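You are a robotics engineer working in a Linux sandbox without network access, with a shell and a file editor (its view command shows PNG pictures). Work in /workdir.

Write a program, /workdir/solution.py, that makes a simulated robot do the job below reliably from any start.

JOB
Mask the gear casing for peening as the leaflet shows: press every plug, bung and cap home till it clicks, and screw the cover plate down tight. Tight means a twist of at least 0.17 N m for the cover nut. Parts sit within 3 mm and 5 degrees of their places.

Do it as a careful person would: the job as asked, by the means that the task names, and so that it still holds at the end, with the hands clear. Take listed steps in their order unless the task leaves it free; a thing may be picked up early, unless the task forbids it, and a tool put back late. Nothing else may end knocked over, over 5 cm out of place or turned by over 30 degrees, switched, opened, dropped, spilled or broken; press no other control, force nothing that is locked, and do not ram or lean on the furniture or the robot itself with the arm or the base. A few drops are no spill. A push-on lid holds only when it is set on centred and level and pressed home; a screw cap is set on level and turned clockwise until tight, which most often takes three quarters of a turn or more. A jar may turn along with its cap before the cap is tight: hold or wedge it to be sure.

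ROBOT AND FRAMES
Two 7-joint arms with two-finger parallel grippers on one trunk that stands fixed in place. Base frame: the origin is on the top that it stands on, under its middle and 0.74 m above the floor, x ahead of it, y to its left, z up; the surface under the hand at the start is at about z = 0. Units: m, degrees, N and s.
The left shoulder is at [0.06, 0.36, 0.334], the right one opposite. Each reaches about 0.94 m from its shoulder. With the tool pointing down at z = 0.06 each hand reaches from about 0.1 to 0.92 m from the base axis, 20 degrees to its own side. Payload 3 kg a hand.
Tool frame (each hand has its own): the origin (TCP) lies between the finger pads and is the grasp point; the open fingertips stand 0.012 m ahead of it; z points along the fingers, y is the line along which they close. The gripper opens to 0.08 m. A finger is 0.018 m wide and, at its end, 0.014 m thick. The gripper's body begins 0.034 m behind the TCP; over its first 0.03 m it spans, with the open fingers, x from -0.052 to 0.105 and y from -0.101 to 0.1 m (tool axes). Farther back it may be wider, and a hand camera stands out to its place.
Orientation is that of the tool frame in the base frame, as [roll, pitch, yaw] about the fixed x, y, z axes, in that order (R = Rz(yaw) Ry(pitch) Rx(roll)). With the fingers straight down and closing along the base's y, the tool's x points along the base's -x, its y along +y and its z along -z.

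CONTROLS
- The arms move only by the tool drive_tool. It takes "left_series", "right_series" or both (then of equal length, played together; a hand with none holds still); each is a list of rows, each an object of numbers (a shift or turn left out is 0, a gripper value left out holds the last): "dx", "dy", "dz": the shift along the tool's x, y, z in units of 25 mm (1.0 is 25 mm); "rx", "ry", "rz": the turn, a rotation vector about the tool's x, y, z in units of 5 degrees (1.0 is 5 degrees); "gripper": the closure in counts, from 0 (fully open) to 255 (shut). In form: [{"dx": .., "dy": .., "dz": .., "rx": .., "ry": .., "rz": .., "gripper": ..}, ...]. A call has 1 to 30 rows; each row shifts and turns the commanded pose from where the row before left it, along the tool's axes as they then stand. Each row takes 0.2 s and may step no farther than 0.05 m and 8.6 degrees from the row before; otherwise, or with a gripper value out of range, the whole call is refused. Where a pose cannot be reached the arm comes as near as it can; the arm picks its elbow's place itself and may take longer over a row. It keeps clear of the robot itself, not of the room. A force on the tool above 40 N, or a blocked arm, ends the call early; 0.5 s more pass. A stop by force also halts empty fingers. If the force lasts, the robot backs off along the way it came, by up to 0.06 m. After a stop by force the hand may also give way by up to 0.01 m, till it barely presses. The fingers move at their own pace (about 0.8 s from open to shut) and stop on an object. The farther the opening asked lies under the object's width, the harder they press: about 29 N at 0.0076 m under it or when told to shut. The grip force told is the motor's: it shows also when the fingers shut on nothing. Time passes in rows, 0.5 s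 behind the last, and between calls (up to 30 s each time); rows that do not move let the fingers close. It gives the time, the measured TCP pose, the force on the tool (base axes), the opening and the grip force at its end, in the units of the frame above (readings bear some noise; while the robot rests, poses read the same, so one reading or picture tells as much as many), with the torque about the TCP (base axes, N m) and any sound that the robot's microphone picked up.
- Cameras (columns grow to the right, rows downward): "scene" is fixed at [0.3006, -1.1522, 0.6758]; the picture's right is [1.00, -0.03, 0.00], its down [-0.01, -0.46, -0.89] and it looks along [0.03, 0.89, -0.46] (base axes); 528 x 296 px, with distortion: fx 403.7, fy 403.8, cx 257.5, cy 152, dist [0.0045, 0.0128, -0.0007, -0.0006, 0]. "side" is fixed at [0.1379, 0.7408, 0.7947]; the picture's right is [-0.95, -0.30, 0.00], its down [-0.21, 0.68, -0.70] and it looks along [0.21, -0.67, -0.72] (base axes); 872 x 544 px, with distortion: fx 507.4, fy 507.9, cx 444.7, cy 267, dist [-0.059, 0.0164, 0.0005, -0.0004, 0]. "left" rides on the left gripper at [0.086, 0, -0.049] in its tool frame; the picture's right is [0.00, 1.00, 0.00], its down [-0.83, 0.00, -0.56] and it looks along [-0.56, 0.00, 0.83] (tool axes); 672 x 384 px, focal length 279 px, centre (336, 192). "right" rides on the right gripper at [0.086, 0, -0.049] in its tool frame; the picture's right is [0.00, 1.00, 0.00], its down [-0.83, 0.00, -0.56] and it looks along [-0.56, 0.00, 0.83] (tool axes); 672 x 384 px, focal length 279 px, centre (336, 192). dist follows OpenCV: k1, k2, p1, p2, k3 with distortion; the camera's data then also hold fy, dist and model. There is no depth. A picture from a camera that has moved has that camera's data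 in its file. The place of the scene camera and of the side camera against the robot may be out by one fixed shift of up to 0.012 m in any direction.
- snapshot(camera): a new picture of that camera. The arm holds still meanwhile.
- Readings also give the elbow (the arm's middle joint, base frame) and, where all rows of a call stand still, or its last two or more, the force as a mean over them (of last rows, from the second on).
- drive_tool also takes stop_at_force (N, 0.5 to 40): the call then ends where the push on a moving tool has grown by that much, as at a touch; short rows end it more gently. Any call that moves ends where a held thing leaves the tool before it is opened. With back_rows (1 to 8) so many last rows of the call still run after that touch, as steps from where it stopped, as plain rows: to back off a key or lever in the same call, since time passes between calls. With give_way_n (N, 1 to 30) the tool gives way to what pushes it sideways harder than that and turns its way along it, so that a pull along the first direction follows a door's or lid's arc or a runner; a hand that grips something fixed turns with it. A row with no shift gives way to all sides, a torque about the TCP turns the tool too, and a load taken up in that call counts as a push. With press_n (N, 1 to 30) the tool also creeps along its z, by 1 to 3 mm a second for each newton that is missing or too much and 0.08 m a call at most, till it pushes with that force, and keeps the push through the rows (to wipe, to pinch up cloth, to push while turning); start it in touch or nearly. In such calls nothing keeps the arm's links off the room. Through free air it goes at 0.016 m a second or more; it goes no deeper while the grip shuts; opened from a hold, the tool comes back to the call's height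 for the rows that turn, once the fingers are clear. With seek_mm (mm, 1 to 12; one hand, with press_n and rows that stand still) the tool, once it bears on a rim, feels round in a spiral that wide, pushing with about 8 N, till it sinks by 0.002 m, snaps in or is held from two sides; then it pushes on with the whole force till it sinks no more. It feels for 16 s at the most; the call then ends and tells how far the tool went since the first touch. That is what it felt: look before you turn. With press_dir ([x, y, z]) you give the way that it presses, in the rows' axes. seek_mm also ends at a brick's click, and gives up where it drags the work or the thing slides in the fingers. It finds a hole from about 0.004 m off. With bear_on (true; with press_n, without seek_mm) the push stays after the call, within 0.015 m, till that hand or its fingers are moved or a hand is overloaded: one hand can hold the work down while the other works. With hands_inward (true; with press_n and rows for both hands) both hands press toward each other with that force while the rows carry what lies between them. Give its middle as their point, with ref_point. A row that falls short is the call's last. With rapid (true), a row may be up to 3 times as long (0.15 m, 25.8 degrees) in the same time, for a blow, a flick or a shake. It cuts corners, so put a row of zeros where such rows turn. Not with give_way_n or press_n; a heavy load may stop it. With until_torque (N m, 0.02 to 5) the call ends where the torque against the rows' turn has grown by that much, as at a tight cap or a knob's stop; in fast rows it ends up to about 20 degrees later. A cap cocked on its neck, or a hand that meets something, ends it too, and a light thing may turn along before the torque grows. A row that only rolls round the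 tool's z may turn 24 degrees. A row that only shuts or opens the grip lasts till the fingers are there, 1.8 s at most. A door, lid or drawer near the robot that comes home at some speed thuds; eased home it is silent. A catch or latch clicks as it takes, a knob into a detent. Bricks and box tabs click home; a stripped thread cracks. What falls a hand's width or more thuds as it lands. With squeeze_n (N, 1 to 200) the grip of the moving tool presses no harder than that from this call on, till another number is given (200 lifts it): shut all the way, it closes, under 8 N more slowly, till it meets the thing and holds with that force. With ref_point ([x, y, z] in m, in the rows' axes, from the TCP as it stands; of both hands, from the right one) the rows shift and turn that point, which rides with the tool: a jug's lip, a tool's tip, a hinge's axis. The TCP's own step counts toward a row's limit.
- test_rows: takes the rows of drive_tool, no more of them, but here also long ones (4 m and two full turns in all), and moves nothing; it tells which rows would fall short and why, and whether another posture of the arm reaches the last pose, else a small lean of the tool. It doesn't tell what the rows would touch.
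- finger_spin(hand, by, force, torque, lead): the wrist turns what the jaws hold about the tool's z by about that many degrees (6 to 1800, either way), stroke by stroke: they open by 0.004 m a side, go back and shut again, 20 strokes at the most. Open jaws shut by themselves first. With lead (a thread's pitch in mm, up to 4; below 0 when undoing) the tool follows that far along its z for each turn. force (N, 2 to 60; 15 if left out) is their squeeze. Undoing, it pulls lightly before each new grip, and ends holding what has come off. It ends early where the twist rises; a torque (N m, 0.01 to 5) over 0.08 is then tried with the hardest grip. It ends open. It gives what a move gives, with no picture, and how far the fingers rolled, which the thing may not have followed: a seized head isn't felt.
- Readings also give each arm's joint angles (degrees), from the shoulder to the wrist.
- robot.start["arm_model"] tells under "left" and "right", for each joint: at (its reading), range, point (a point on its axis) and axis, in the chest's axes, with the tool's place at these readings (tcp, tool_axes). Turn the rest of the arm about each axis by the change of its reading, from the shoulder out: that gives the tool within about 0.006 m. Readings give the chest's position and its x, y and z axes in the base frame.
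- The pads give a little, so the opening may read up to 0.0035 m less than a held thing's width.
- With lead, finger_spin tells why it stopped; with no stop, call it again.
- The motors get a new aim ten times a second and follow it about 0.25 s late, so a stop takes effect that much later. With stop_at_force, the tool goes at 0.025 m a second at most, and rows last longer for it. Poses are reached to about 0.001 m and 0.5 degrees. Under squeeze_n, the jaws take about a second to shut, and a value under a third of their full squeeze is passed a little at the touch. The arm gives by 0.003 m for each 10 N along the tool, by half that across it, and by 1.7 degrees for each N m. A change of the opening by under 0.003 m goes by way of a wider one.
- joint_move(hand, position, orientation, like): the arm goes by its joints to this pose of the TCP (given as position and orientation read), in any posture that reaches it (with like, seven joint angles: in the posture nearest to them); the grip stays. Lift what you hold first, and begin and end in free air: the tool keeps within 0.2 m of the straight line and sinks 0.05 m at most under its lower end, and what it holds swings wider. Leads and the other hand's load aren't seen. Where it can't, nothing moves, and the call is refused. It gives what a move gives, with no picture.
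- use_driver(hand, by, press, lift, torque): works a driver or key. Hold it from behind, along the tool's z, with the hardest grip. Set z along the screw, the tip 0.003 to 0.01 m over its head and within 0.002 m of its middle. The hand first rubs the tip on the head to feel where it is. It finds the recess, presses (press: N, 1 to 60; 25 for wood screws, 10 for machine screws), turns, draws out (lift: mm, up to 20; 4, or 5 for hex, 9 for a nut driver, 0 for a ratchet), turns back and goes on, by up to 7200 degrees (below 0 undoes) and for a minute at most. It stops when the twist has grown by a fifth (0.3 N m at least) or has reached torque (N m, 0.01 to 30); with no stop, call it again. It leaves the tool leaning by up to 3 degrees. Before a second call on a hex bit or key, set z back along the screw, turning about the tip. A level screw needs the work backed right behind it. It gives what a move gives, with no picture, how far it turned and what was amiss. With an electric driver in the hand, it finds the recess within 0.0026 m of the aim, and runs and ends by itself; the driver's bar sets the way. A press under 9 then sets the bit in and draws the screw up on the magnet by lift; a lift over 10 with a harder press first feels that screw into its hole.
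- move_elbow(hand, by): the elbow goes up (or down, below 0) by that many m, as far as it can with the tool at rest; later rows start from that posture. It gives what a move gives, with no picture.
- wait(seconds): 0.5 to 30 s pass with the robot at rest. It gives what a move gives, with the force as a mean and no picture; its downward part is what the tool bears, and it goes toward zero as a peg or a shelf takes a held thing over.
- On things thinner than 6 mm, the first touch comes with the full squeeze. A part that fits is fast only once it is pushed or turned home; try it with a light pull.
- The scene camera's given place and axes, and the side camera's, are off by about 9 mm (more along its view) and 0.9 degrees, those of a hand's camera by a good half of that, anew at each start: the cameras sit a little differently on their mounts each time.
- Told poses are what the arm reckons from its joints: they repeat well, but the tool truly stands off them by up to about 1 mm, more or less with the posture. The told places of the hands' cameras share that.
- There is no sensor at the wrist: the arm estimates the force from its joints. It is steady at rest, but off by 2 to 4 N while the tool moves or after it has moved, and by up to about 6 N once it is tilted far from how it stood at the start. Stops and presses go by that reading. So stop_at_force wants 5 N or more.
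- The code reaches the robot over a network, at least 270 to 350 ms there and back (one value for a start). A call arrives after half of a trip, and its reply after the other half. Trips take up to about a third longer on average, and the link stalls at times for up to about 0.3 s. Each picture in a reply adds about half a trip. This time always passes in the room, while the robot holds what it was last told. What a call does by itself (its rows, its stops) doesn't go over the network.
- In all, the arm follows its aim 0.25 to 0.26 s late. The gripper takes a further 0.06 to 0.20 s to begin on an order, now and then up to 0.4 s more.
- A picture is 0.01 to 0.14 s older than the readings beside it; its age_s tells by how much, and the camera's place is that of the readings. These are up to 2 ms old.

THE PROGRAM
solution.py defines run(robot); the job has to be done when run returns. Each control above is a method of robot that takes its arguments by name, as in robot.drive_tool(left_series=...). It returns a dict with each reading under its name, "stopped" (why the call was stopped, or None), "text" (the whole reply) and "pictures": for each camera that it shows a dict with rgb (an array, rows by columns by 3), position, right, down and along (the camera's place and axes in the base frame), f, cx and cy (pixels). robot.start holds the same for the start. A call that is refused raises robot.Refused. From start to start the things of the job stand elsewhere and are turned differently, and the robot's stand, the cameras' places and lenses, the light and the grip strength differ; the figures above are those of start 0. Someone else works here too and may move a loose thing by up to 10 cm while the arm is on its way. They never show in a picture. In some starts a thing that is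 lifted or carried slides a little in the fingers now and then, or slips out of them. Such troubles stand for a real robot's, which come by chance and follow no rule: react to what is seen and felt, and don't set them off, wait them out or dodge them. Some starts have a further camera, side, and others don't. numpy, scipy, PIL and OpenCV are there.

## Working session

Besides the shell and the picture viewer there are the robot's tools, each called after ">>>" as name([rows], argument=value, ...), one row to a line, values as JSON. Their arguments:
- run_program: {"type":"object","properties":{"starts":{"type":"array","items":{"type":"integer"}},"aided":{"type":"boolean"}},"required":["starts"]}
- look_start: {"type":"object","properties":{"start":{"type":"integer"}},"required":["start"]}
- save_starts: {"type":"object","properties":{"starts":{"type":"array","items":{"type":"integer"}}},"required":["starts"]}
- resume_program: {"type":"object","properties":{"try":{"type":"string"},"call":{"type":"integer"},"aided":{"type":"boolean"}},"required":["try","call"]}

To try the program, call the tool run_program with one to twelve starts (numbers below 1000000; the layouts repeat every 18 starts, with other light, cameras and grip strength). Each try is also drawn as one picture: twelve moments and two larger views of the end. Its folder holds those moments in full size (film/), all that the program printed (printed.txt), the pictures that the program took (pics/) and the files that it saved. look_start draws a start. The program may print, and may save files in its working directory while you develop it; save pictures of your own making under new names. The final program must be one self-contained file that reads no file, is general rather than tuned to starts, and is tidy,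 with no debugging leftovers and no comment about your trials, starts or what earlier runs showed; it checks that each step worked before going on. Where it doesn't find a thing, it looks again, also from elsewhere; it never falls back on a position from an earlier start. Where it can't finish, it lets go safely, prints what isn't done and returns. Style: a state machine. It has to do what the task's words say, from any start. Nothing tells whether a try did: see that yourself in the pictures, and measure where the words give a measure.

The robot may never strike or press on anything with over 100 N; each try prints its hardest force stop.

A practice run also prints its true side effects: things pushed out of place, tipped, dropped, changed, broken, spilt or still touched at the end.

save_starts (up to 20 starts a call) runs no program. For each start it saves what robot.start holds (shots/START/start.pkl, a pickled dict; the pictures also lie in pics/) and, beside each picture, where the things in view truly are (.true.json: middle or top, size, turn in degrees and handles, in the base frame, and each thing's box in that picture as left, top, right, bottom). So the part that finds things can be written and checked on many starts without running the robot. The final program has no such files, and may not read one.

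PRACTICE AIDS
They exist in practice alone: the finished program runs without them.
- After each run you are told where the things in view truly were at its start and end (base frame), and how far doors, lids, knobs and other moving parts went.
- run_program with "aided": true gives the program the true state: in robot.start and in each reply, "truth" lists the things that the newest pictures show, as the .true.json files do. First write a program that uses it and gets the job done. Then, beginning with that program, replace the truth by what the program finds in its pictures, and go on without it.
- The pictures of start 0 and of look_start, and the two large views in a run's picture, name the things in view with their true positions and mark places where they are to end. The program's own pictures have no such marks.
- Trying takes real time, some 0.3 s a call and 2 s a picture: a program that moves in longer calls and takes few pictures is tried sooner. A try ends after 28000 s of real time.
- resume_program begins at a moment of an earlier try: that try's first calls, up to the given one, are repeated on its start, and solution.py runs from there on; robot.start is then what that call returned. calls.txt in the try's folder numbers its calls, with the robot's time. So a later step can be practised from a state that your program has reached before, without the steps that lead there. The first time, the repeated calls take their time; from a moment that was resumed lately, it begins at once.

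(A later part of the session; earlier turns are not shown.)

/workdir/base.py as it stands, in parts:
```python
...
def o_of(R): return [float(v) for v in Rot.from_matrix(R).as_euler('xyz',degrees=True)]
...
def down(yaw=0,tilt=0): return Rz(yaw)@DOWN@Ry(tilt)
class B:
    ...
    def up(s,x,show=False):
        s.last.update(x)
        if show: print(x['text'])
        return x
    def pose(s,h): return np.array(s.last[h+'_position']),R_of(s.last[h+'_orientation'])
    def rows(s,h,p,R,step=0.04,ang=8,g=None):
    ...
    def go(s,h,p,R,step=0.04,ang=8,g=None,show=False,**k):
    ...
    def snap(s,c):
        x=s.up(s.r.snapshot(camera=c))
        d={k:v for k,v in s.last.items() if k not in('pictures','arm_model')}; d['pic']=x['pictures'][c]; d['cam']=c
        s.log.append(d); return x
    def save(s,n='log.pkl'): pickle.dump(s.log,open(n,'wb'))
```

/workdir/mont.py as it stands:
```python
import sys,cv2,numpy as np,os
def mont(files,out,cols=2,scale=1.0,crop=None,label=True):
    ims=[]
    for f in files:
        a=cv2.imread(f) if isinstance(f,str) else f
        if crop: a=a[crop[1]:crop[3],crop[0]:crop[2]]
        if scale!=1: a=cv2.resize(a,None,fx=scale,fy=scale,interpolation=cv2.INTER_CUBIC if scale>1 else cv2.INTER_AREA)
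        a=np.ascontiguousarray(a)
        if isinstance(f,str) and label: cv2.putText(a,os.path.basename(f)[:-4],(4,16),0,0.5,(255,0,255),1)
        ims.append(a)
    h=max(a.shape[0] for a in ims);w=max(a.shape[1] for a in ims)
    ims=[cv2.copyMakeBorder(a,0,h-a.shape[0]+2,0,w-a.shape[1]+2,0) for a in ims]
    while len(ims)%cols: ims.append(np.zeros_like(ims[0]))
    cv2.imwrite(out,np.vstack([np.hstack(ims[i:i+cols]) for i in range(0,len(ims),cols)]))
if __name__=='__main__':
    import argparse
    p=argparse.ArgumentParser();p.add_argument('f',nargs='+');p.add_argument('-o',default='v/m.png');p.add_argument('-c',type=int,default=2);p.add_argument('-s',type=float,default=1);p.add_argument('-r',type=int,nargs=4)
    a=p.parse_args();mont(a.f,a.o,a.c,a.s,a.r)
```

View /workdir/v/m.png

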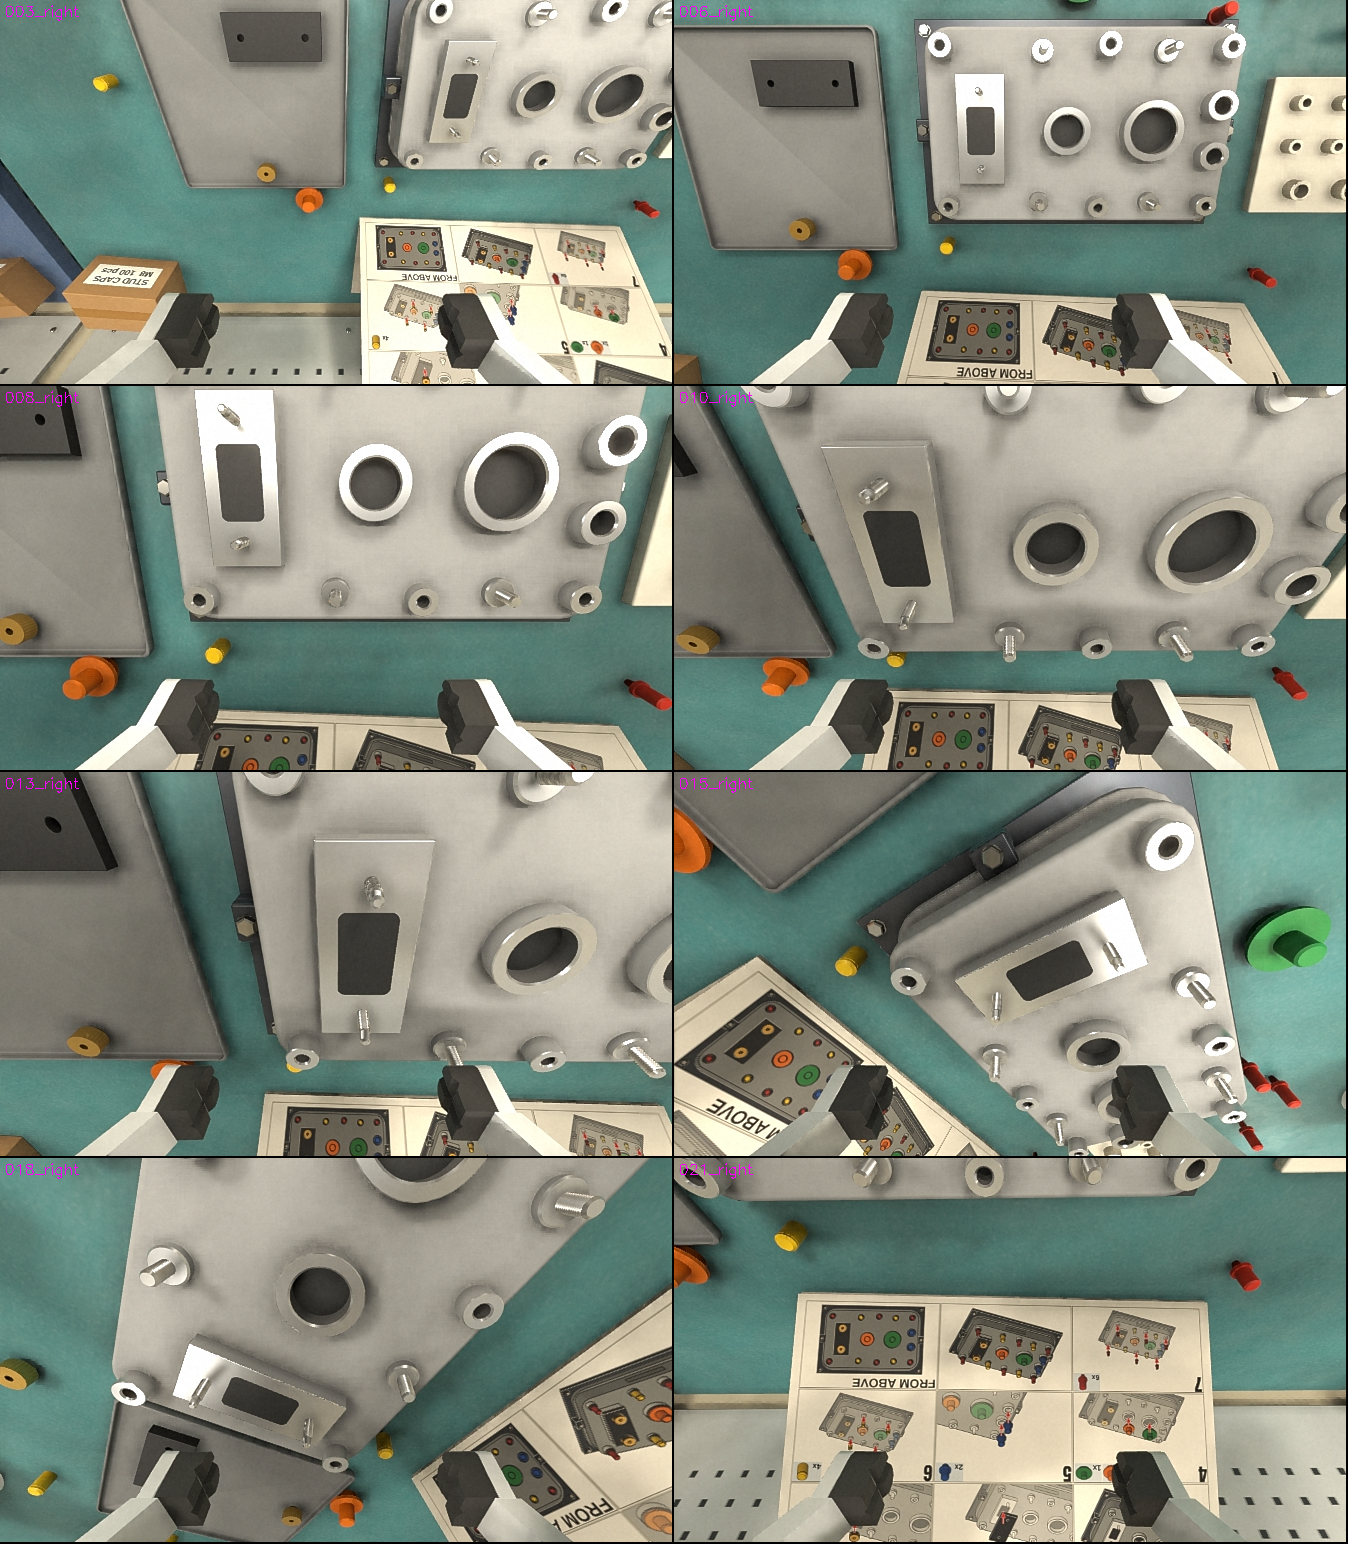

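View /workdir/v/m2.png

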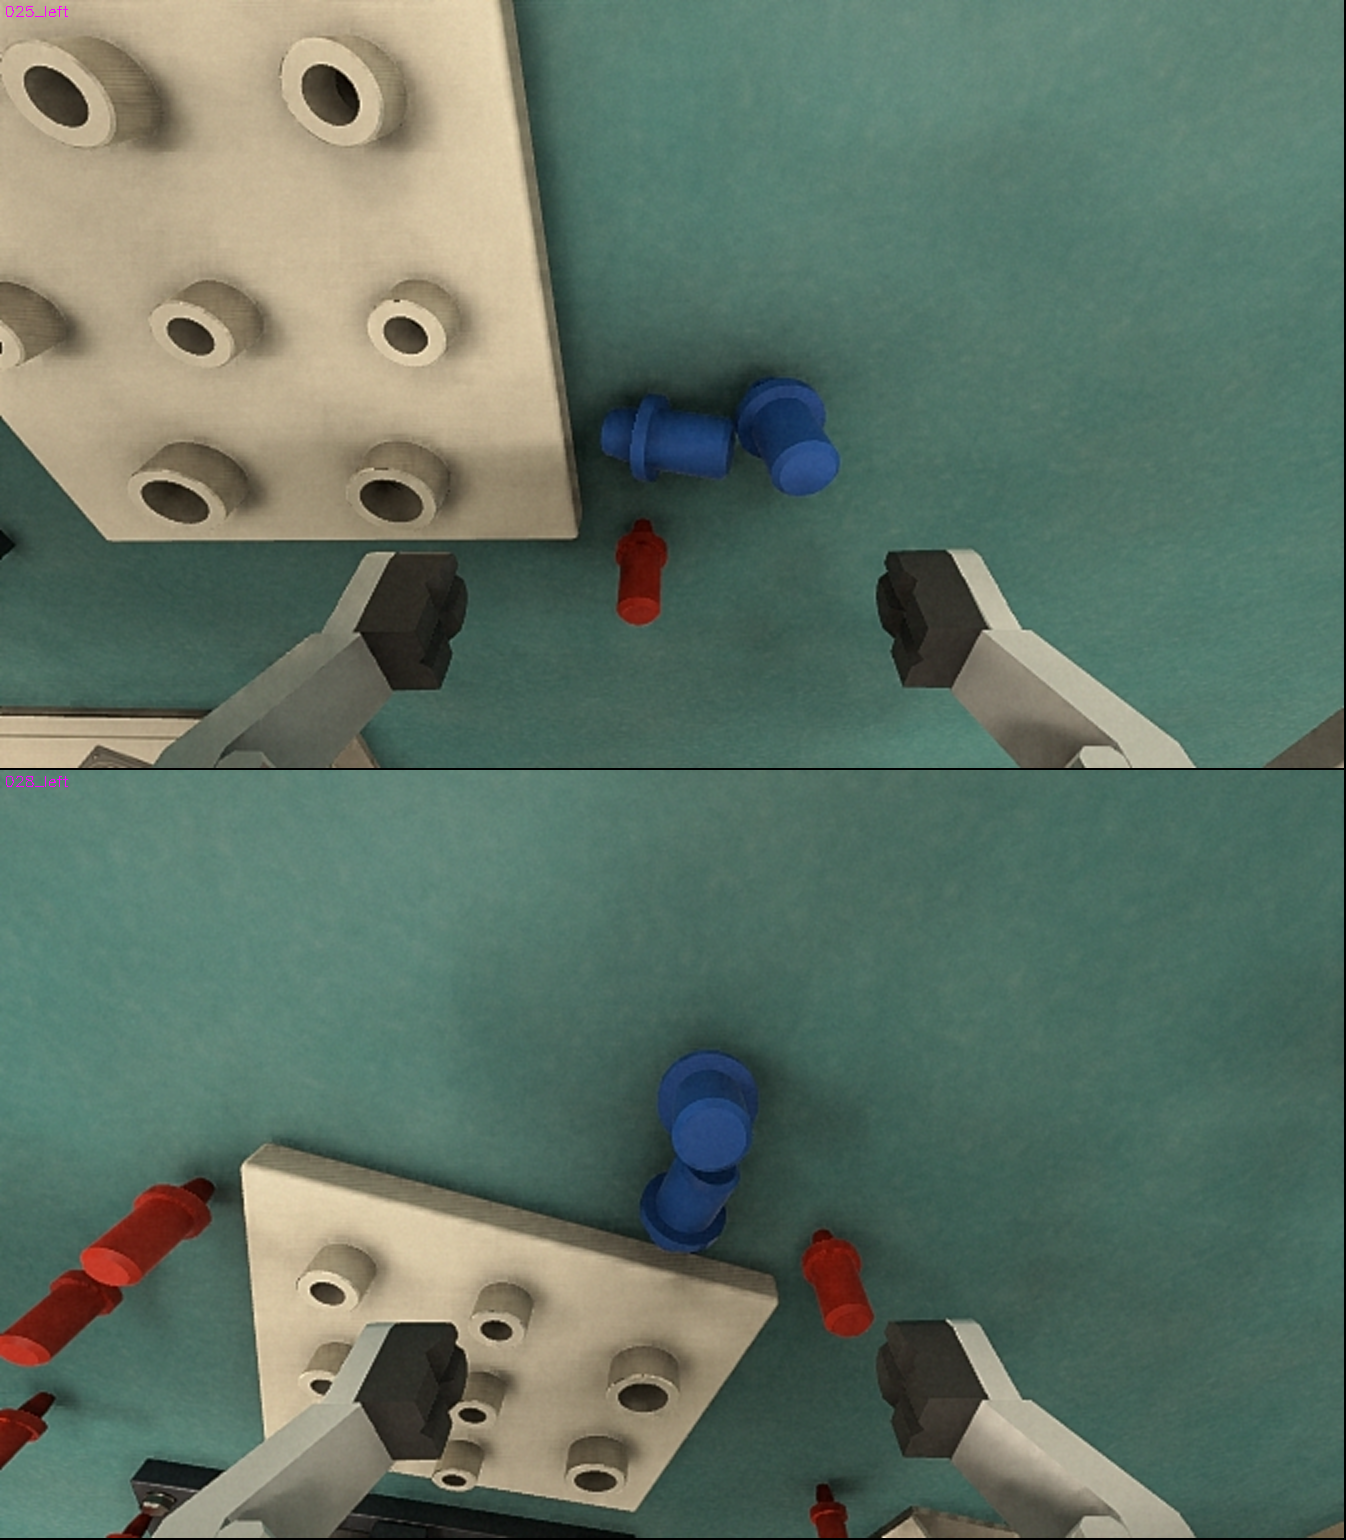

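```bash
cd /workdir; cat > tri.py <<'E'
import pickle,numpy as np
L=pickle.load(open('runs/002_start0/log.pkl','rb'))
def ray(pic,u,v):
    d=np.array(pic['right'])*(u-pic['cx'])/pic['f']+np.array(pic['down'])*(v-pic['cy'])/pic['f']+np.array(pic['along'])
    return np.array(pic['position']),d/np.linalg.norm(d)
def tri(obs):
    A=np.zeros((3,3));b=np.zeros(3);rs=[]
    for i,u,v in obs:
        o,d=ray(L[i]['pic'],u,v);M=np.eye(3)-np.outer(d,d);A+=M;b+=M@o;rs.append((o,M))
    p=np.linalg.solve(A,b);return np.round(p*1000,1),np.round([np.linalg.norm(M@(p-o))*1000 for o,M in rs],1)
X=674
if __name__=='__main__':
  F={'s_near_r':[(0,441,10),(1,938-X,45),(5,1169-X,846-772),(6,127,1392-1158)],
  's_near_m':[(0,612,10),(1,1111-X,43),(5,1220-X,1045-772)],
  's_near_l':[(1,1233-X,46),(5,1234-X,1116-772)],
  's_far_r':[(0,414,161),(1,947-X,207),(2,199,600-386),(3,873-X,648-386),(4,302,1059-772),(5,908-X,981-772),(6,334,1464-1158)],
  's_far_m':[(0,542,161),(1,1098-X,208),(2,423,602-386),(3,1097-X,648-386),(4,548,1061-772),(6,483,1311-1158)],
  's_far_l':[(0,636,160),(1,1205-X,206),(2,586,599-386),(3,1258-X,646-386)],
  'w_near':[(1,1223-X,104),(2,622,440-386)],
  'w_far':[(1,1213-X,156),(2,602,522-386),(3,1300-X,586-386),(0,662,119)],
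  'sb':[(0,539,96),(1,1067-X,131),(2,375,482-386),(3,1056-X,548-386),(4,542,955-772),(6,321,1292-1158)],
  'lb':[(0,618,96),(1,1150-X,131),(2,511,481-386),(3,1212-X,547-386)],
  'stud_far_r_top':[(3,1010-X,656-386),(5,992-X,1077-772),(6,409,1396-1158)],
  'stud_near_r_top':[(5,1208-X,1002-772),(6,148,1279-1158)],
  'stud_far_l_top':[(2,514,601-386),(3,1188-X,656-386),(4,659,1071-772),(6,594,1209-1158)],
  'cs_near_top':[(4,377,901-772),(3,868-X,497-386),(5,1120-X,965-772),(6,194,1402-1158)],
  'cs_far_top':[(4,364,1040-772),(3,903-X,625-386),(5,996-X,1017-772),(6,308,1442-1158)],
  'pad_nr':[(4,314,842-772),(3,822-X,446-386),(1,955-X,73),(0,447,40)],
  'pad_fl':[(4,400,1033-772),(3,952-X,622-386),(1,1004-X,184),(2,281,565-386)],
  'base_fr':[(1,928-X,222),(0,376,167),(2,191,621-386),(5,857-X,919-772)],
  'base_nl':[(1,1238-X,20),(5,1250-X,1104-772)],
  'leaf_br':[(0,360,218),(1,921-X,291),(7,799-X,1293-1158),(4,265,1094-772),(5,757-X,958-772)],
  'leaf_bl':[(0,622,223),(1,1287-X,301),(7,1207-X,1296-1158)],
  'tray_fl':[(0,345,188),(1,897-X,250),(2,152,656-386),(4,225,1058-772)],
  }
  for k,v in F.items(): print(k,*tri(v))
  for s in range(18):
    d=pickle.load(open(f'shots/{s}/start.pkl','rb'))
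    print(s,[(c,{k:v for k,v in p.items() if k in('f','cx','cy','fy','dist')},p['rgb'].shape) for c,p in d['pictures'].items() if c=='left'],[np.round(d['pictures'][c]['position'],2).tolist() for c in('scene','side')])
E
python3 tri.py
```

```text
s_near_r [269.4 -60.8  63.1] [1.2 2.2 2.3 3.7]
s_near_m [269.6  85.2  64. ] [1.3 0.6 0.9]
s_near_l [271.8 189.9  64.6] [0.4 0.4]
s_far_r [414.1 -61.3  63.3] [1.1 1.8 1.4 0.4 0.4 1.9 3.5]
s_far_m [416.   85.9  61.6] [0.6 1.5 0.7 0.5 0.5 2.3]
s_far_l [414.2 191.6  62.5] [1.  0.9 0.4 0.2]
w_near [319.1 193.2  60. ] [0.1 0.1]
w_far [365.5 190.8  62.2] [0.6 0.4 0.3 0.2]
sb [341.6  52.6  60.3] [0.7 1.7 0.8 0.6 0.5 3.5]
lb [341.8 131.   61.7] [0.5 2.3 0.7 1.2]
stud_far_r_top [410.9  27.8  73.1] [0.6 2.3 2.1]
stud_near_r_top [272.4  28.8  75.1] [2.1 2.1]
stud_far_l_top [411.  138.5  72.4] [1.4 0.8 0.7 1.3]
cs_near_top [307.7 -26.6  82. ] [1.7 0.7 1.7 2.4]
cs_far_top [374.7 -27.3  82.1] [1.3 0.5 1.6 2.2]
pad_nr [293.4 -49.9  59.7] [0.9 0.6 0.9 1.2]
pad_fl [392.4  -6.3  62.2] [0.3 0.8 0.8 0.5]
base_fr [450.7 -96.5  11.5] [1.2 0.6 0.8 1.2]
base_nl [251.9 196.   56.5] [2.1 2.1]
leaf_br [ 544.9 -113.     7.3] [1.  1.2 0.5 1.3 2.8]
leaf_bl [529.8 284.1  39.8] [15.1 26.1 11.5]
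tray_fl [ 487.9 -140.     6.9] [1.4 0.6 1.3 2.6]
0 [('left', {'f': 279.0, 'cx': 336.0, 'cy': 192.0}, (384, 672, 3))] [[0.3, -1.15, 0.68], [0.14, 0.74, 0.79]]
1 [('left', {'f': 279.0, 'cx': 336.0, 'cy': 192.0}, (384, 672, 3))] [[0.64, -0.82, 0.4], [-0.97, 2.41, 0.8]]
2 [('left', {'f': 279.0, 'cx': 336.0, 'cy': 192.0}, (384, 672, 3))] [[0.3, -0.65, 0.46], [-0.11, -0.23, 0.9]]
3 [('left', {'f': 279.0, 'cx': 336.0, 'cy': 192.0}, (384, 672, 3))] [[0.11, 0.89, 0.52], [0.55, 0.98, 1.0]]
4 [('left', {'f': 279.0, 'cx': 336.0, 'cy': 192.0}, (384, 672, 3))] [[0.31, -1.08, 0.62], [0.06, 0.8, 0.9]]
5 [('left', {'f': 279.0, 'cx': 336.0, 'cy': 192.0}, (384, 672, 3))] [[0.09, 1.04, 0.46], [0.25, -0.65, 0.72]]
6 [('left', {'f': 279.0, 'cx': 336.0, 'cy': 192.0}, (384, 672, 3))] [[0.35, -1.18, 0.64], [0.13, 0.67, 0.66]]
7 [('left', {'f': 279.0, 'cx': 336.0, 'cy': 192.0}, (384, 672, 3))] [[0.12, -0.79, 0.57], [0.37, 0.91, 0.67]]
8 [('left', {'f': 279.0, 'cx': 336.0, 'cy': 192.0}, (384, 672, 3))] [[0.26, -0.85, 0.49], [-0.03, 0.03, 1.05]]
9 [('left', {'f': 279.0, 'cx': 336.0, 'cy': 192.0}, (384, 672, 3))] [[0.29, -0.78, 0.55], [-0.12, -0.3, 0.98]]
10 [('left', {'f': 279.0, 'cx': 336.0, 'cy': 192.0}, (384, 672, 3))] [[0.34, -0.91, 0.44], [-0.24, -1.48, 0.8]]
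11 [('left', {'f': 279.0, 'cx': 336.0, 'cy': 192.0}, (384, 672, 3))] [[0.65, -0.9, 0.44], [-0.07, -0.75, 0.78]]
12 [('left', {'f': 279.0, 'cx': 336.0, 'cy': 192.0}, (384, 672, 3))] [[0.36, -0.88, 0.34], [0.01, 0.03, 1.09]]
13 [('left', {'f': 279.0, 'cx': 336.0, 'cy': 192.0}, (384, 672, 3))] [[0.33, -1.09, 0.64], [-0.02, 0.84, 0.74]]
14 [('left', {'f': 279.0, 'cx': 336.0, 'cy': 192.0}, (384, 672, 3))] [[0.27, 0.99, 0.49], [-0.04, 0.06, 1.07]]
15 [('left', {'f': 279.0, 'cx': 336.0, 'cy': 192.0}, (384, 672, 3))] [[0.33, -1.18, 0.55], [-0.01, 0.04, 1.08]]
16 [('left', {'f': 279.0, 'cx': 336.0, 'cy': 192.0}, (384, 672, 3))] [[0.08, 0.83, 0.5], [0.06, -0.68, 0.66]]
17 [('left', {'f': 279.0, 'cx': 336.0, 'cy': 192.0}, (384, 672, 3))] [[-0.05, -0.86, 0.73], [0.36, 0.74, 0.73]]
```

```bash
cd /workdir; cat base.py > solution.py; cat >> solution.py <<'E'
def run(robot):
    b=B(robot)
    def pr(h,tag): print(tag,b.last[h+'_position'],b.last[h+'_orientation'],b.last[h+'_ft_force'],b.last['t'])
    def jm(h,p,R,**k):
        try:
            x=b.up(robot.joint_move(hand=h,position=[float(v) for v in p],orientation=o_of(R),**k)); pr(h,'jm'+str(p)); print(x['stopped'],b.last[h+'_joint angles'])
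        except robot.Refused as e: print('refused',e)
    b.go('left',[0.35,0.42,0.33],down(0))
    b.go('right',[0.40,-0.15,0.3],down(0,0))
    pr('right','a')
    for i in range(2):
        b.up(robot.drive_tool(right_series=[{}])); pr('right','zero')
    for i in range(6):
        b.up(robot.drive_tool(right_series=[{'dy':0.3/25}])); pr('right','+y.3')
    for i in range(4):
        b.up(robot.drive_tool(right_series=[{'dy':-0.5/25}])); pr('right','-y.5')
    for i in range(3):
        b.up(robot.drive_tool(right_series=[{'rx':0.3/5}])); pr('right','rx.3')
    b.up(robot.wait(seconds=1)); pr('right','wait')
    x=robot.test_rows(right_series=b.rows('right',np.array([0.154,0.486,0.05]),down(0),step=1,ang=360)); print({k:v for k,v in x.items() if k!='truth'})
    x=robot.test_rows(left_series=b.rows('left',np.array([0.154,0.486,0.05]),down(0),step=1,ang=360)); print(x['text'])
    x=robot.test_rows(right_series=b.rows('right',np.array([0.2,0.27,0.03]),down(90),step=1,ang=360)); print(x['text'])
    x=robot.test_rows(right_series=b.rows('right',np.array([0.083,0.115,0.02]),down(180),step=1,ang=360)); print(x['text'])
    x=robot.test_rows(right_series=b.rows('right',np.array([0.0,0.0,0.3]),down(0),step=1,ang=360)); print(x['text'])
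    C=np.array([0.342,0.065,0.062])
    def look(h,yaw,tilt,dist,off=(0,0,0)):
        R=down(yaw,tilt); al=R@np.array([-0.56,0,0.83]); p=C+off-al*dist-R@np.array([0.086,0,-0.049])
        b.go(h,p,R); b.snap(h)
    for h in('right','left'):
        look(h,0,30,0.27); look(h,45,20,0.24); look(h,90,10,0.24);look(h,135,0,0.22);look(h,60,0,0.17,(0,0.06,0));look(h,0,0,0.17,(0,-0.07,0));look(h,0,0,0.17,(0,0.07,0)); look(h,-45,20,0.24); look(h,-90,10,0.24);look(h,-135,0,0.22);look(h,-60,0,0.17,(0,-0.06,0))
        s=1 if h=='left' else -1
        b.go(h,b.pose(h)[0]+[0,0,0.08],b.pose(h)[1])
        jm(h,[0.35,s*0.42,0.3],down(0))
        b.snap(h)
        for g in(128,255,0):
            b.up(robot.drive_tool(**{h+'_series':[{'gripper':g}]})); print(g,b.last[h+'_gripper_width'],b.last[h+'_gripper_force']); b.snap(h)
    jm('right',[0.25,-0.1,0.25],down(180,0)); b.snap('right')
    jm('right',[0.3,-0.1,0.25],down(180,-30)); b.snap('right')
    b.snap('side'); b.snap('scene')
    b.save()
E
```

```text
(no output)
```

>>> run_program(starts=[0])

```text
start 0: the program ran to its end; ended at 114 s after 91 calls; force stops 0; side effects: none; picture: runs/003_start0/film.png
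truly, at the start (base frame, m): cover plate middle [0.292, -0.215, 0.009], turned 0.0 degrees; small plug middle [0.268, 0.404, 0.017], turned -66.0 degrees; small plug middle [0.515, 0.31, 0.017], turned -19.0 degrees; small plug middle [0.24, 0.361, 0.017], turned -151.0 degrees; small plug middle [0.441, 0.446, 0.017], turned -55.0 degrees; small plug middle [0.232, 0.203, 0.027], turned -162.0 degrees; small plug middle [0.201, 0.272, 0.017], turned -108.0 degrees; wide plug middle [0.388, 0.484, 0.017], turned 171.0 degrees; wide plug middle [0.394, 0.455, 0.013], turned 74.0 degrees; large bung middle [0.191, 0.071, 0.017], turned -43.0 degrees; small bung middle [0.502, -0.188, 0.017], turned -125.0 degrees; stud cap middle [0.179, -0.321, 0.011], turned -56.0 degrees; stud cap middle [0.337, -0.414, 0.011], turned -68.0 degrees; stud cap middle [0.477, -0.073, 0.011], turned 33.0 degrees; stud cap middle [0.247, -0.417, 0.011], turned -49.0 degrees; cover nut middle [0.161, -0.149, 0.008], turned -14.0 degrees
truly, at the end (base frame, m): cover plate middle [0.292, -0.215, 0.009], turned 0.0 degrees; small plug middle [0.268, 0.404, 0.017], turned -66.0 degrees; small plug middle [0.515, 0.31, 0.017], turned -19.0 degrees; small plug middle [0.24, 0.361, 0.017], turned -151.0 degrees; small plug middle [0.441, 0.446, 0.017], turned -55.0 degrees; small plug middle [0.232, 0.203, 0.027], turned -162.0 degrees; small plug middle [0.201, 0.272, 0.017], turned -108.0 degrees; wide plug middle [0.388, 0.484, 0.017], turned 171.0 degrees; wide plug middle [0.394, 0.455, 0.013], turned 74.0 degrees; large bung middle [0.191, 0.071, 0.017], turned -43.0 degrees; small bung middle [0.502, -0.188, 0.017], turned -125.0 degrees; stud cap middle [0.179, -0.321, 0.011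], turned -56.0 degrees; stud cap middle [0.337, -0.414, 0.011], turned -68.0 degrees; stud cap middle [0.477, -0.073, 0.011], turned 33.0 degrees; stud cap middle [0.247, -0.417, 0.011], turned -49.0 degrees; cover nut middle [0.161, -0.149, 0.008], turned -14.0 degrees
3, 17.5, 134.9, 28.7, 44.2, 75.4]
right go [0.342  0.0866 0.2183] err [-0.5  0.  -0.2] 0.44 t 47.9 [] [141.0, 43.9, -88.8, 131.2, 63.2, 57.7, 105.1]
right go [0.3683 0.0913 0.1956] err [-17.2  -2.6  15. ] 30.34 t 49.9 [] [137.8, 53.8, -88.9, 127.9, 67.1, 65.4, 118.9]
right go [0.3374 0.013  0.1541] err [-0.3  0.2 -0.4] 0.37 t 52.3 [] [139.9, 48.2, -84.8, 139.1, 62.8, 56.6, 70.7]
right go [0.3371 0.0132 0.2337] err [ 0.8 -0.5  0.9] 0.22 t 54.2 [] [147.7, 48.5, -99.1, 137.3, 54.2, 65.8, 74.6]
jm[0.35, -0.42, 0.3] [0.3497, -0.4206, 0.2998] [179.7, -0.2, 180.0] [-0.1, 2.2, 0.8] 57.6
None [143.9, 49.4, -156.3, 162.9, 19.8, 65.6, -28.7]
128 0.0401 0.0
255 0.0 22.6
0 0.0797 0.1
left go [0.3731 0.065  0.2462] err [-0.5  1.2  0.3] 0.28 t 67.7 [] [16.7, 0.2, 19.3, 130.0, 17.5, 75.4, 27.5]
left go [0.3462 0.0692 0.2197] err [-0.8 -1.4 -0.3] 0.43 t 70.9 [] [17.5, -12.8, 22.2, 150.1, 33.7, 49.3, 60.5]
left go [0.342  0.0434 0.2183] err [ 1.  -0.4  0.3] 0.15 t 73.5 [] [12.6, -16.1, 36.2, 153.6, 28.5, 35.2, 115.6]
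left go [0.3683 0.0387 0.1956] err [-9.4  1.9  7.4] 16.7 t 75.8 [] [-37.0, -59.8, 81.6, 144.0, 68.6, 69.7, 118.5]
left go [0.3374 0.117  0.1541] err [-0.6 -0.   0.8] 0.28 t 78.7 [] [-33.0, -51.6, 83.4, 155.9, 66.8, 58.1, 55.7]
left go [ 0.3328 -0.005   0.1541] err [ 0.5  0.6 -0.4] 0.33 t 82.3 [] [-39.0, -43.2, 95.0, 141.1, 58.5, 52.7, 13.1]
left go [0.3328 0.135  0.1541] err [ 0.3 -0.4 -0.6] 0.22 t 85.2 [] [-28.7, -42.0, 79.0, 159.6, 60.1, 49.0, -1.9]
left go [0.3462 0.0608 0.2197] err [0.5 0.1 0.8] 0.3 t 87.8 [] [-41.5, -30.4, 84.4, 135.0, 28.9, 73.1, -23.2]
left go [0.342  0.0866 0.2183] err [-0.3  0.1 -0.1] 0.0 t 90.3 [] [-18.8, -30.5, 66.8, 149.1, 25.6, 54.3, -64.0]
left go [0.3683 0.0913 0.1956] err [ 0.2 -0.2 -0.2] 0.3 t 92.8 [] [-11.3, -16.8, 54.8, 152.4, 22.0, 39.8, -110.0]
left go [0.3374 0.013  0.1541] err [-0.4  0.1  0.7] 0.37 t 96.1 [] [-40.9, -16.7, 95.9, 146.7, 29.2, 35.2, -29.2]
left go [0.337  0.0131 0.2348] err [ 0.3 -0.1  0.7] 0.36 t 97.9 [] [-17.1, -25.2, 68.7, 143.8, 30.7, 50.1, -31.4]
jm[0.35, 0.42, 0.3] [0.3501, 0.4199, 0.3005] [-179.9, 0.1, 180.0] [3.1, -1.3, 1.5] 99.9
None [-48.7, -55.0, 35.2, 162.0, 30.3, 70.2, -37.9]
128 0.0401 0.1
255 0.0 22.6
0 0.0799 0.0
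jm[0.25, -0.1, 0.25] [0.2498, -0.1002, 0.2501] [179.9, 0.0, 0.1] [0.3, 0.4, 0.7] 110.7
None [115.0, -66.4, -61.0, 160.0, -55.3, 77.1, -83.0]
jm[0.3, -0.1, 0.25] [0.3, -0.1001, 0.2502] [-179.9, 30.2, 0.1] [-0.7, 0.5, -1.0] 112.7
None [121.1, -66.3, -77.0, 142.5, -35.2, 83.4, -101.0]
```

```bash
cd /workdir; cut -c1-900 runs/003_start0/printed.txt | head -45
```

```text
left go [0.35 0.42 0.33] err [-0.6  0.2 -0.5] 0.22 t 2.1 [] [-3.9, -48.3, -7.3, 160.3, -5.7, 67.6, -6.7]
right go [ 0.4  -0.15  0.3 ] err [-0.8 -0.3 -0.5] 0.22 t 3.9 [] [19.5, -24.4, 11.9, 148.5, 5.8, 55.5, 27.2]
a [0.3992, -0.1503, 0.2995] [-180.0, 0.2, 179.9] [-0.1, 0.2, 0.0] 3.9
zero [0.4001, -0.1502, 0.2996] [180.0, 0.0, -180.0] [0.4, 0.2, 0.9] 4.9
zero [0.4, -0.1502, 0.2996] [180.0, 0.0, -180.0] [0.2, 0.5, 1.2] 5.9
+y.3 [0.4, -0.1491, 0.2995] [180.0, 0.0, -180.0] [0.1, 0.3, 1.0] 6.9
+y.3 [0.4, -0.1492, 0.2995] [180.0, 0.0, -180.0] [0.1, 0.8, 0.5] 7.9
+y.3 [0.4, -0.1492, 0.2995] [180.0, 0.0, -180.0] [0.0, 0.8, 0.2] 8.9
+y.3 [0.4001, -0.1482, 0.2995] [180.0, 0.0, -180.0] [0.6, 0.3, 0.5] 10.0
+y.3 [0.4001, -0.1483, 0.2996] [180.0, 0.0, -180.0] [0.2, 0.3, 0.5] 11.0
+y.3 [0.4001, -0.1484, 0.2996] [180.0, 0.0, -180.0] [0.5, 0.6, 0.0] 12.0
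-y.5 [0.4001, -0.1484, 0.2996] [180.0, 0.0, -180.0] [0.5, 0.6, 0.3] 13.0
-y.5 [0.3999, -0.1492, 0.2993] [180.0, 0.0, -180.0] [-0.2, 0.0, 1.0] 14.0
-y.5 [0.3999, -0.1491, 0.2993] [180.0, 0.0, -180.0] [0.7, 0.2, 0.9] 15.0
-y.5 [0.4002, -0.1504, 0.2996] [180.0, 0.0, -180.0] [0.5, 0.8, 0.0] 16.0
rx.3 [0.4002, -0.1503, 0.2996] [180.0, 0.0, -180.0] [0.3, 0.5, -0.5] 17.0
rx.3 [0.3999, -0.1504, 0.3001] [-179.5, 0.0, -180.0] [-0.4, -0.1, 0.4] 18.0
rx.3 [0.3999, -0.1502, 0.3] [-179.0, -0.1, -180.0] [0.5, 0.3, -0.1] 19.0
wait [0.3999, -0.1502, 0.3001] [-179.0, 0.0, -180.0] [1.0, 0.3, 0.8] 20.8
{'stopped': None, 'text': 'right hand would fall short: row 1 (row 1: the arm would meet the other arm; short by 0.206 m and 0.0 degrees; no clear posture reaches the last pose from here)', 'right hand would fall short': 'row 1 (row 1: the arm would meet the other arm; short by 0.206 m and 0.0 degrees; no clear posture reaches the last pose from here)', 'pictures': {}}
left hand would fall short: row 1 (row 1: the arm would meet the robot's body; short by 0.229 m and 0.0 degrees; no clear posture reaches the last pose from here; it does with the tool turned by [-30.0, 0.0, 0.0] degrees about the base axes)
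right hand would fall short: row 1 (row 1: the arm would meet the robot's body; short by 0.034 m and 6.0 degrees; no clear posture reaches the last pose from here; it does with the tool turned by [0.0, 30.0, 0.0] degrees about the base axes)
every row is in reach
right hand would fall short: row 1 (row 1: the arm would meet the robot's body; short by 0.07 m and 0.0 degrees; no clear posture reaches the last pose from here; it does with the tool turned by [30.0, 0.0, 0.0] degrees about the base axes)
right go [0.3731 0.065  0.2462] err [-0.2  0.4  0.4] 0.2 t 24.6 [] [27.0, 14.8, 20.6, 112.5, 17.3, 75.2, 40.1]
right go [0.3462 0.0692 0.2197] err [-0.1  0.3  0.4] 0.3 t 27.0 [] [31.3, 14.4, 25.1, 116.1, -2.2, 70.2, 12.8]
right go [0.342  0.0434 0.2183] err [-0.2 -0.8 -0.1] 0.51 t 29.5 [] [28.6, 4.2, 28.3, 130.3, -9.4, 55.1, -27.1]
right go [0.3683 0.0387 0.1956] err [-0.   0.6 -1. ] 0.51 t 32.0 [] [23.6, 4.8, 28.5, 135.9, -3.1, 39.5, -80.4]
right go [0.3374 0.117  0.1541] err [ 0.4 -0.   0.5] 0.35 t 35.3 [] [38.3, 16.9, 21.4, 126.6, -9.5, 38.2, 6.6]
right go [ 0.3328 -0.005   0.1541] err [ 0.3 -0.6 -0.2] 0.32 t 38.2 [] [37.4, 1.5, 14.9, 147.6, -1.2, 30.6, 53.4]
right go [0.3328 0.135  0.1541] err [-0.4  0.9 -0.8] 0.41 t 40.2 [] [44.5, 18.5, 16.8, 123.7, -9.0, 39.1, 67.3]
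right go [0.3462 0.0608 0.2197] err [ 0.1 -0.6 -0.1] 0.5 t 42.9 [] [33.7, 2.3, 17.5, 134.9, 28.7, 44.2, 75.4]
right go [0.342  0.0866 0.2183] err [-0.5  0.  -0.2] 0.44 t 47.9 [] [141.0, 43.9, -88.8, 131.2, 63.2, 57.7, 105.1]
right go [0.3683 0.0913 0.1956] err [-17.2  -2.6  15. ] 30.34 t 49.9 [] [137.8, 53.8, -88.9, 127.9, 67.1, 65.4, 118.9]
right go [0.3374 0.013  0.1541] err [-0.3  0.2 -0.4] 0.37 t 52.3 [] [139.9, 48.2, -84.8, 139.1, 62.8, 56.6, 70.7]
right go [0.3371 0.0132 0.2337] err [ 0.8 -0.5  0.9] 0.22 t 54.2 [] [147.7, 48.5, -99.1, 137.3, 54.2, 65.8, 74.6]
jm[0.35, -0.42, 0.3] [0.3497, -0.4206, 0.2998] [179.7, -0.2, 180.0] [-0.1, 2.2, 0.8] 57.6
None [143.9, 49.4, -156.3, 162.9, 19.8, 65.6, -28.7]
128 0.0401 0.0
255 0.0 22.6
0 0.0797 0.1
left go [0.3731 0.065  0.2462] err [-0.5  1.2  0.3] 0.28 t 67.7 [] [16.7, 0.2, 19.3, 130.0, 17.5, 75.4, 27.5]
left go [0.3462 0.0692 0.2197] err [-0.8 -1.4 -0.3] 0.43 t 70.9 [] [17.5, -12.8, 22.2, 150.1, 33.7, 49.3, 60.5]
left go [0.342  0.0434 0.2183] err [ 1.  -0.4  0.3] 0.15 t 73.5 [] [12.6, -16.1, 36.2, 153.6, 28.5, 35.2, 115.6]
left go [0.3683 0.0387 0.1956] err [-9.4  1.9  7.4] 16.7 t 75.8 [] [-37.0, -59.8, 81.6, 144.0, 68.6, 69.7, 118.5]
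```

```bash
cd /workdir; ls runs/003_start0/pics/*.png | xargs -n1 basename | tr '\n' ' '; cd runs/003_start0/pics; f=($(ls 0*_right.png | tail -n +2)); python3 /workdir/mont.py ${f[6]} -r 200 60 672 330 -s 3 -c 1 -o /workdir/v/m.png; python3 /workdir/mont.py ${f[11]} ${f[12]} ${f[13]} ${f[14]} -r 136 270 536 384 -s 3 -c 1 -o /workdir/v/m2.png;  python3 /workdir/mont.py ${f[15]} ${f[16]} -o /workdir/v/m3.png
```

```text
000_left.png 000_right.png 000_scene.png 000_side.png 029_right.png 032_right.png 034_right.png 036_right.png 039_right.png 042_right.png 044_right.png 046_right.png 049_right.png 052_right.png 054_right.png 058_right.png 061_right.png 063_right.png 065_right.png 068_left.png 070_left.png 073_left.png 075_left.png 078_left.png 080_left.png 083_left.png 085_left.png 088_left.png 090_left.png 093_left.png 096_left.png 099_left.png 101_left.png 103_left.png 106_right.png 108_right.png 109_side.png 110_scene.png usage: mont.py [-h] [-o O] [-c C] [-s S] [-r R R R R] f [f ...]
mont.py: error: the following arguments are required: f
```

View /workdir/v/m.png

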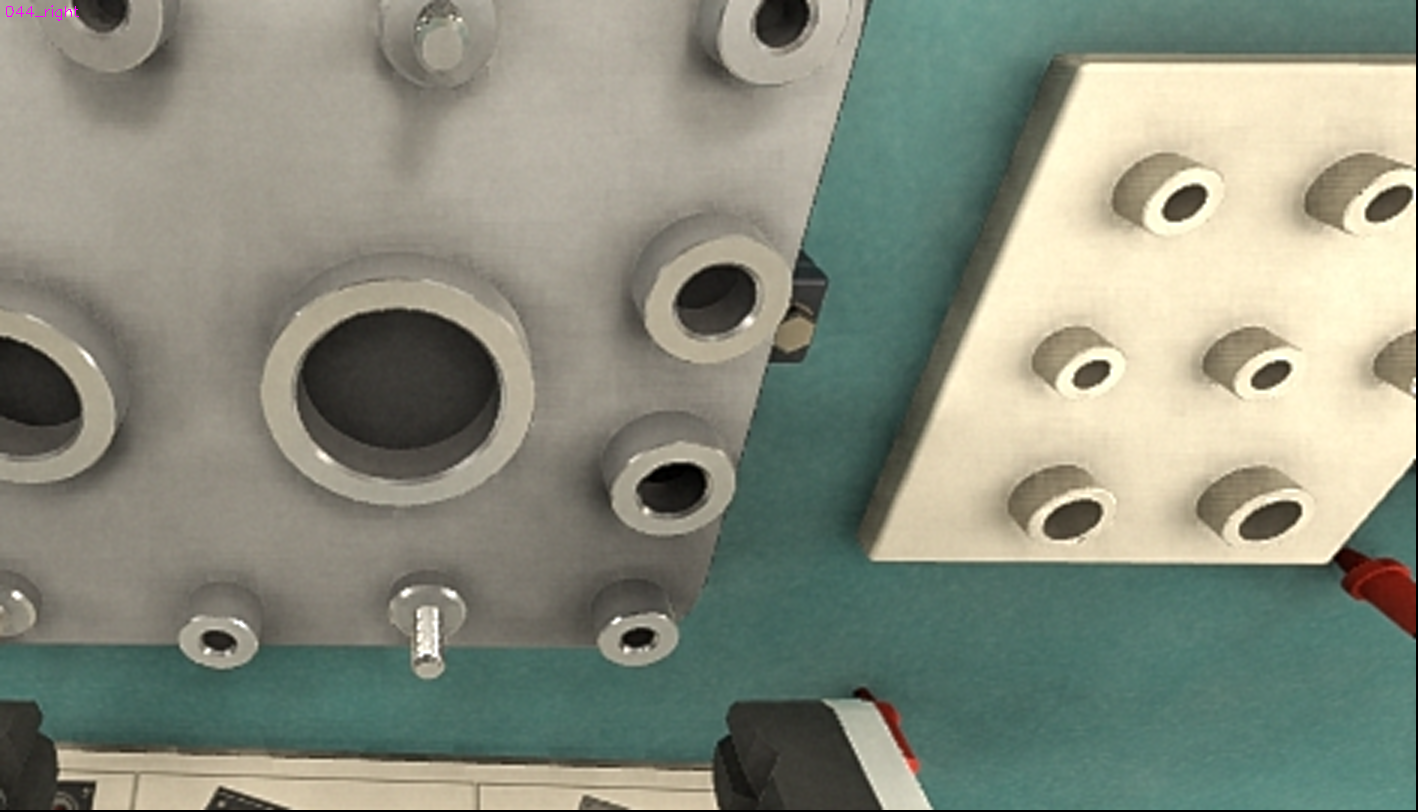

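View /workdir/v/m2.png

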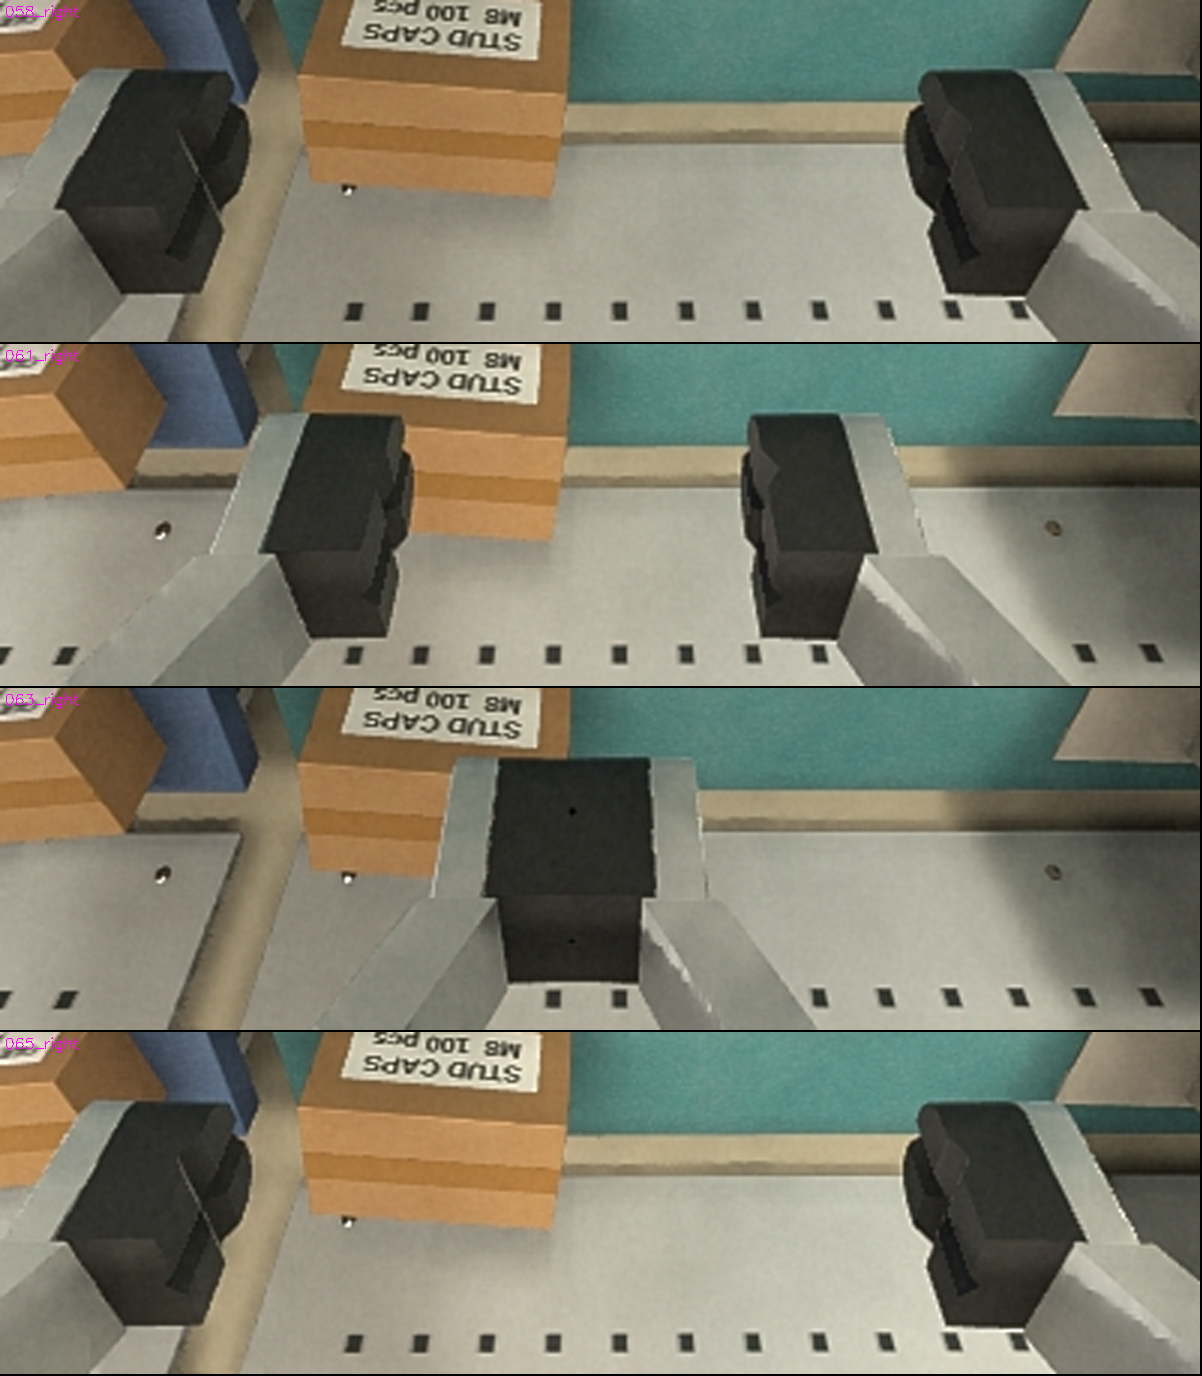

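View /workdir/v/m3.png

```text
The path /workdir/v/m3.png does not exist. Please provide a valid path.
```

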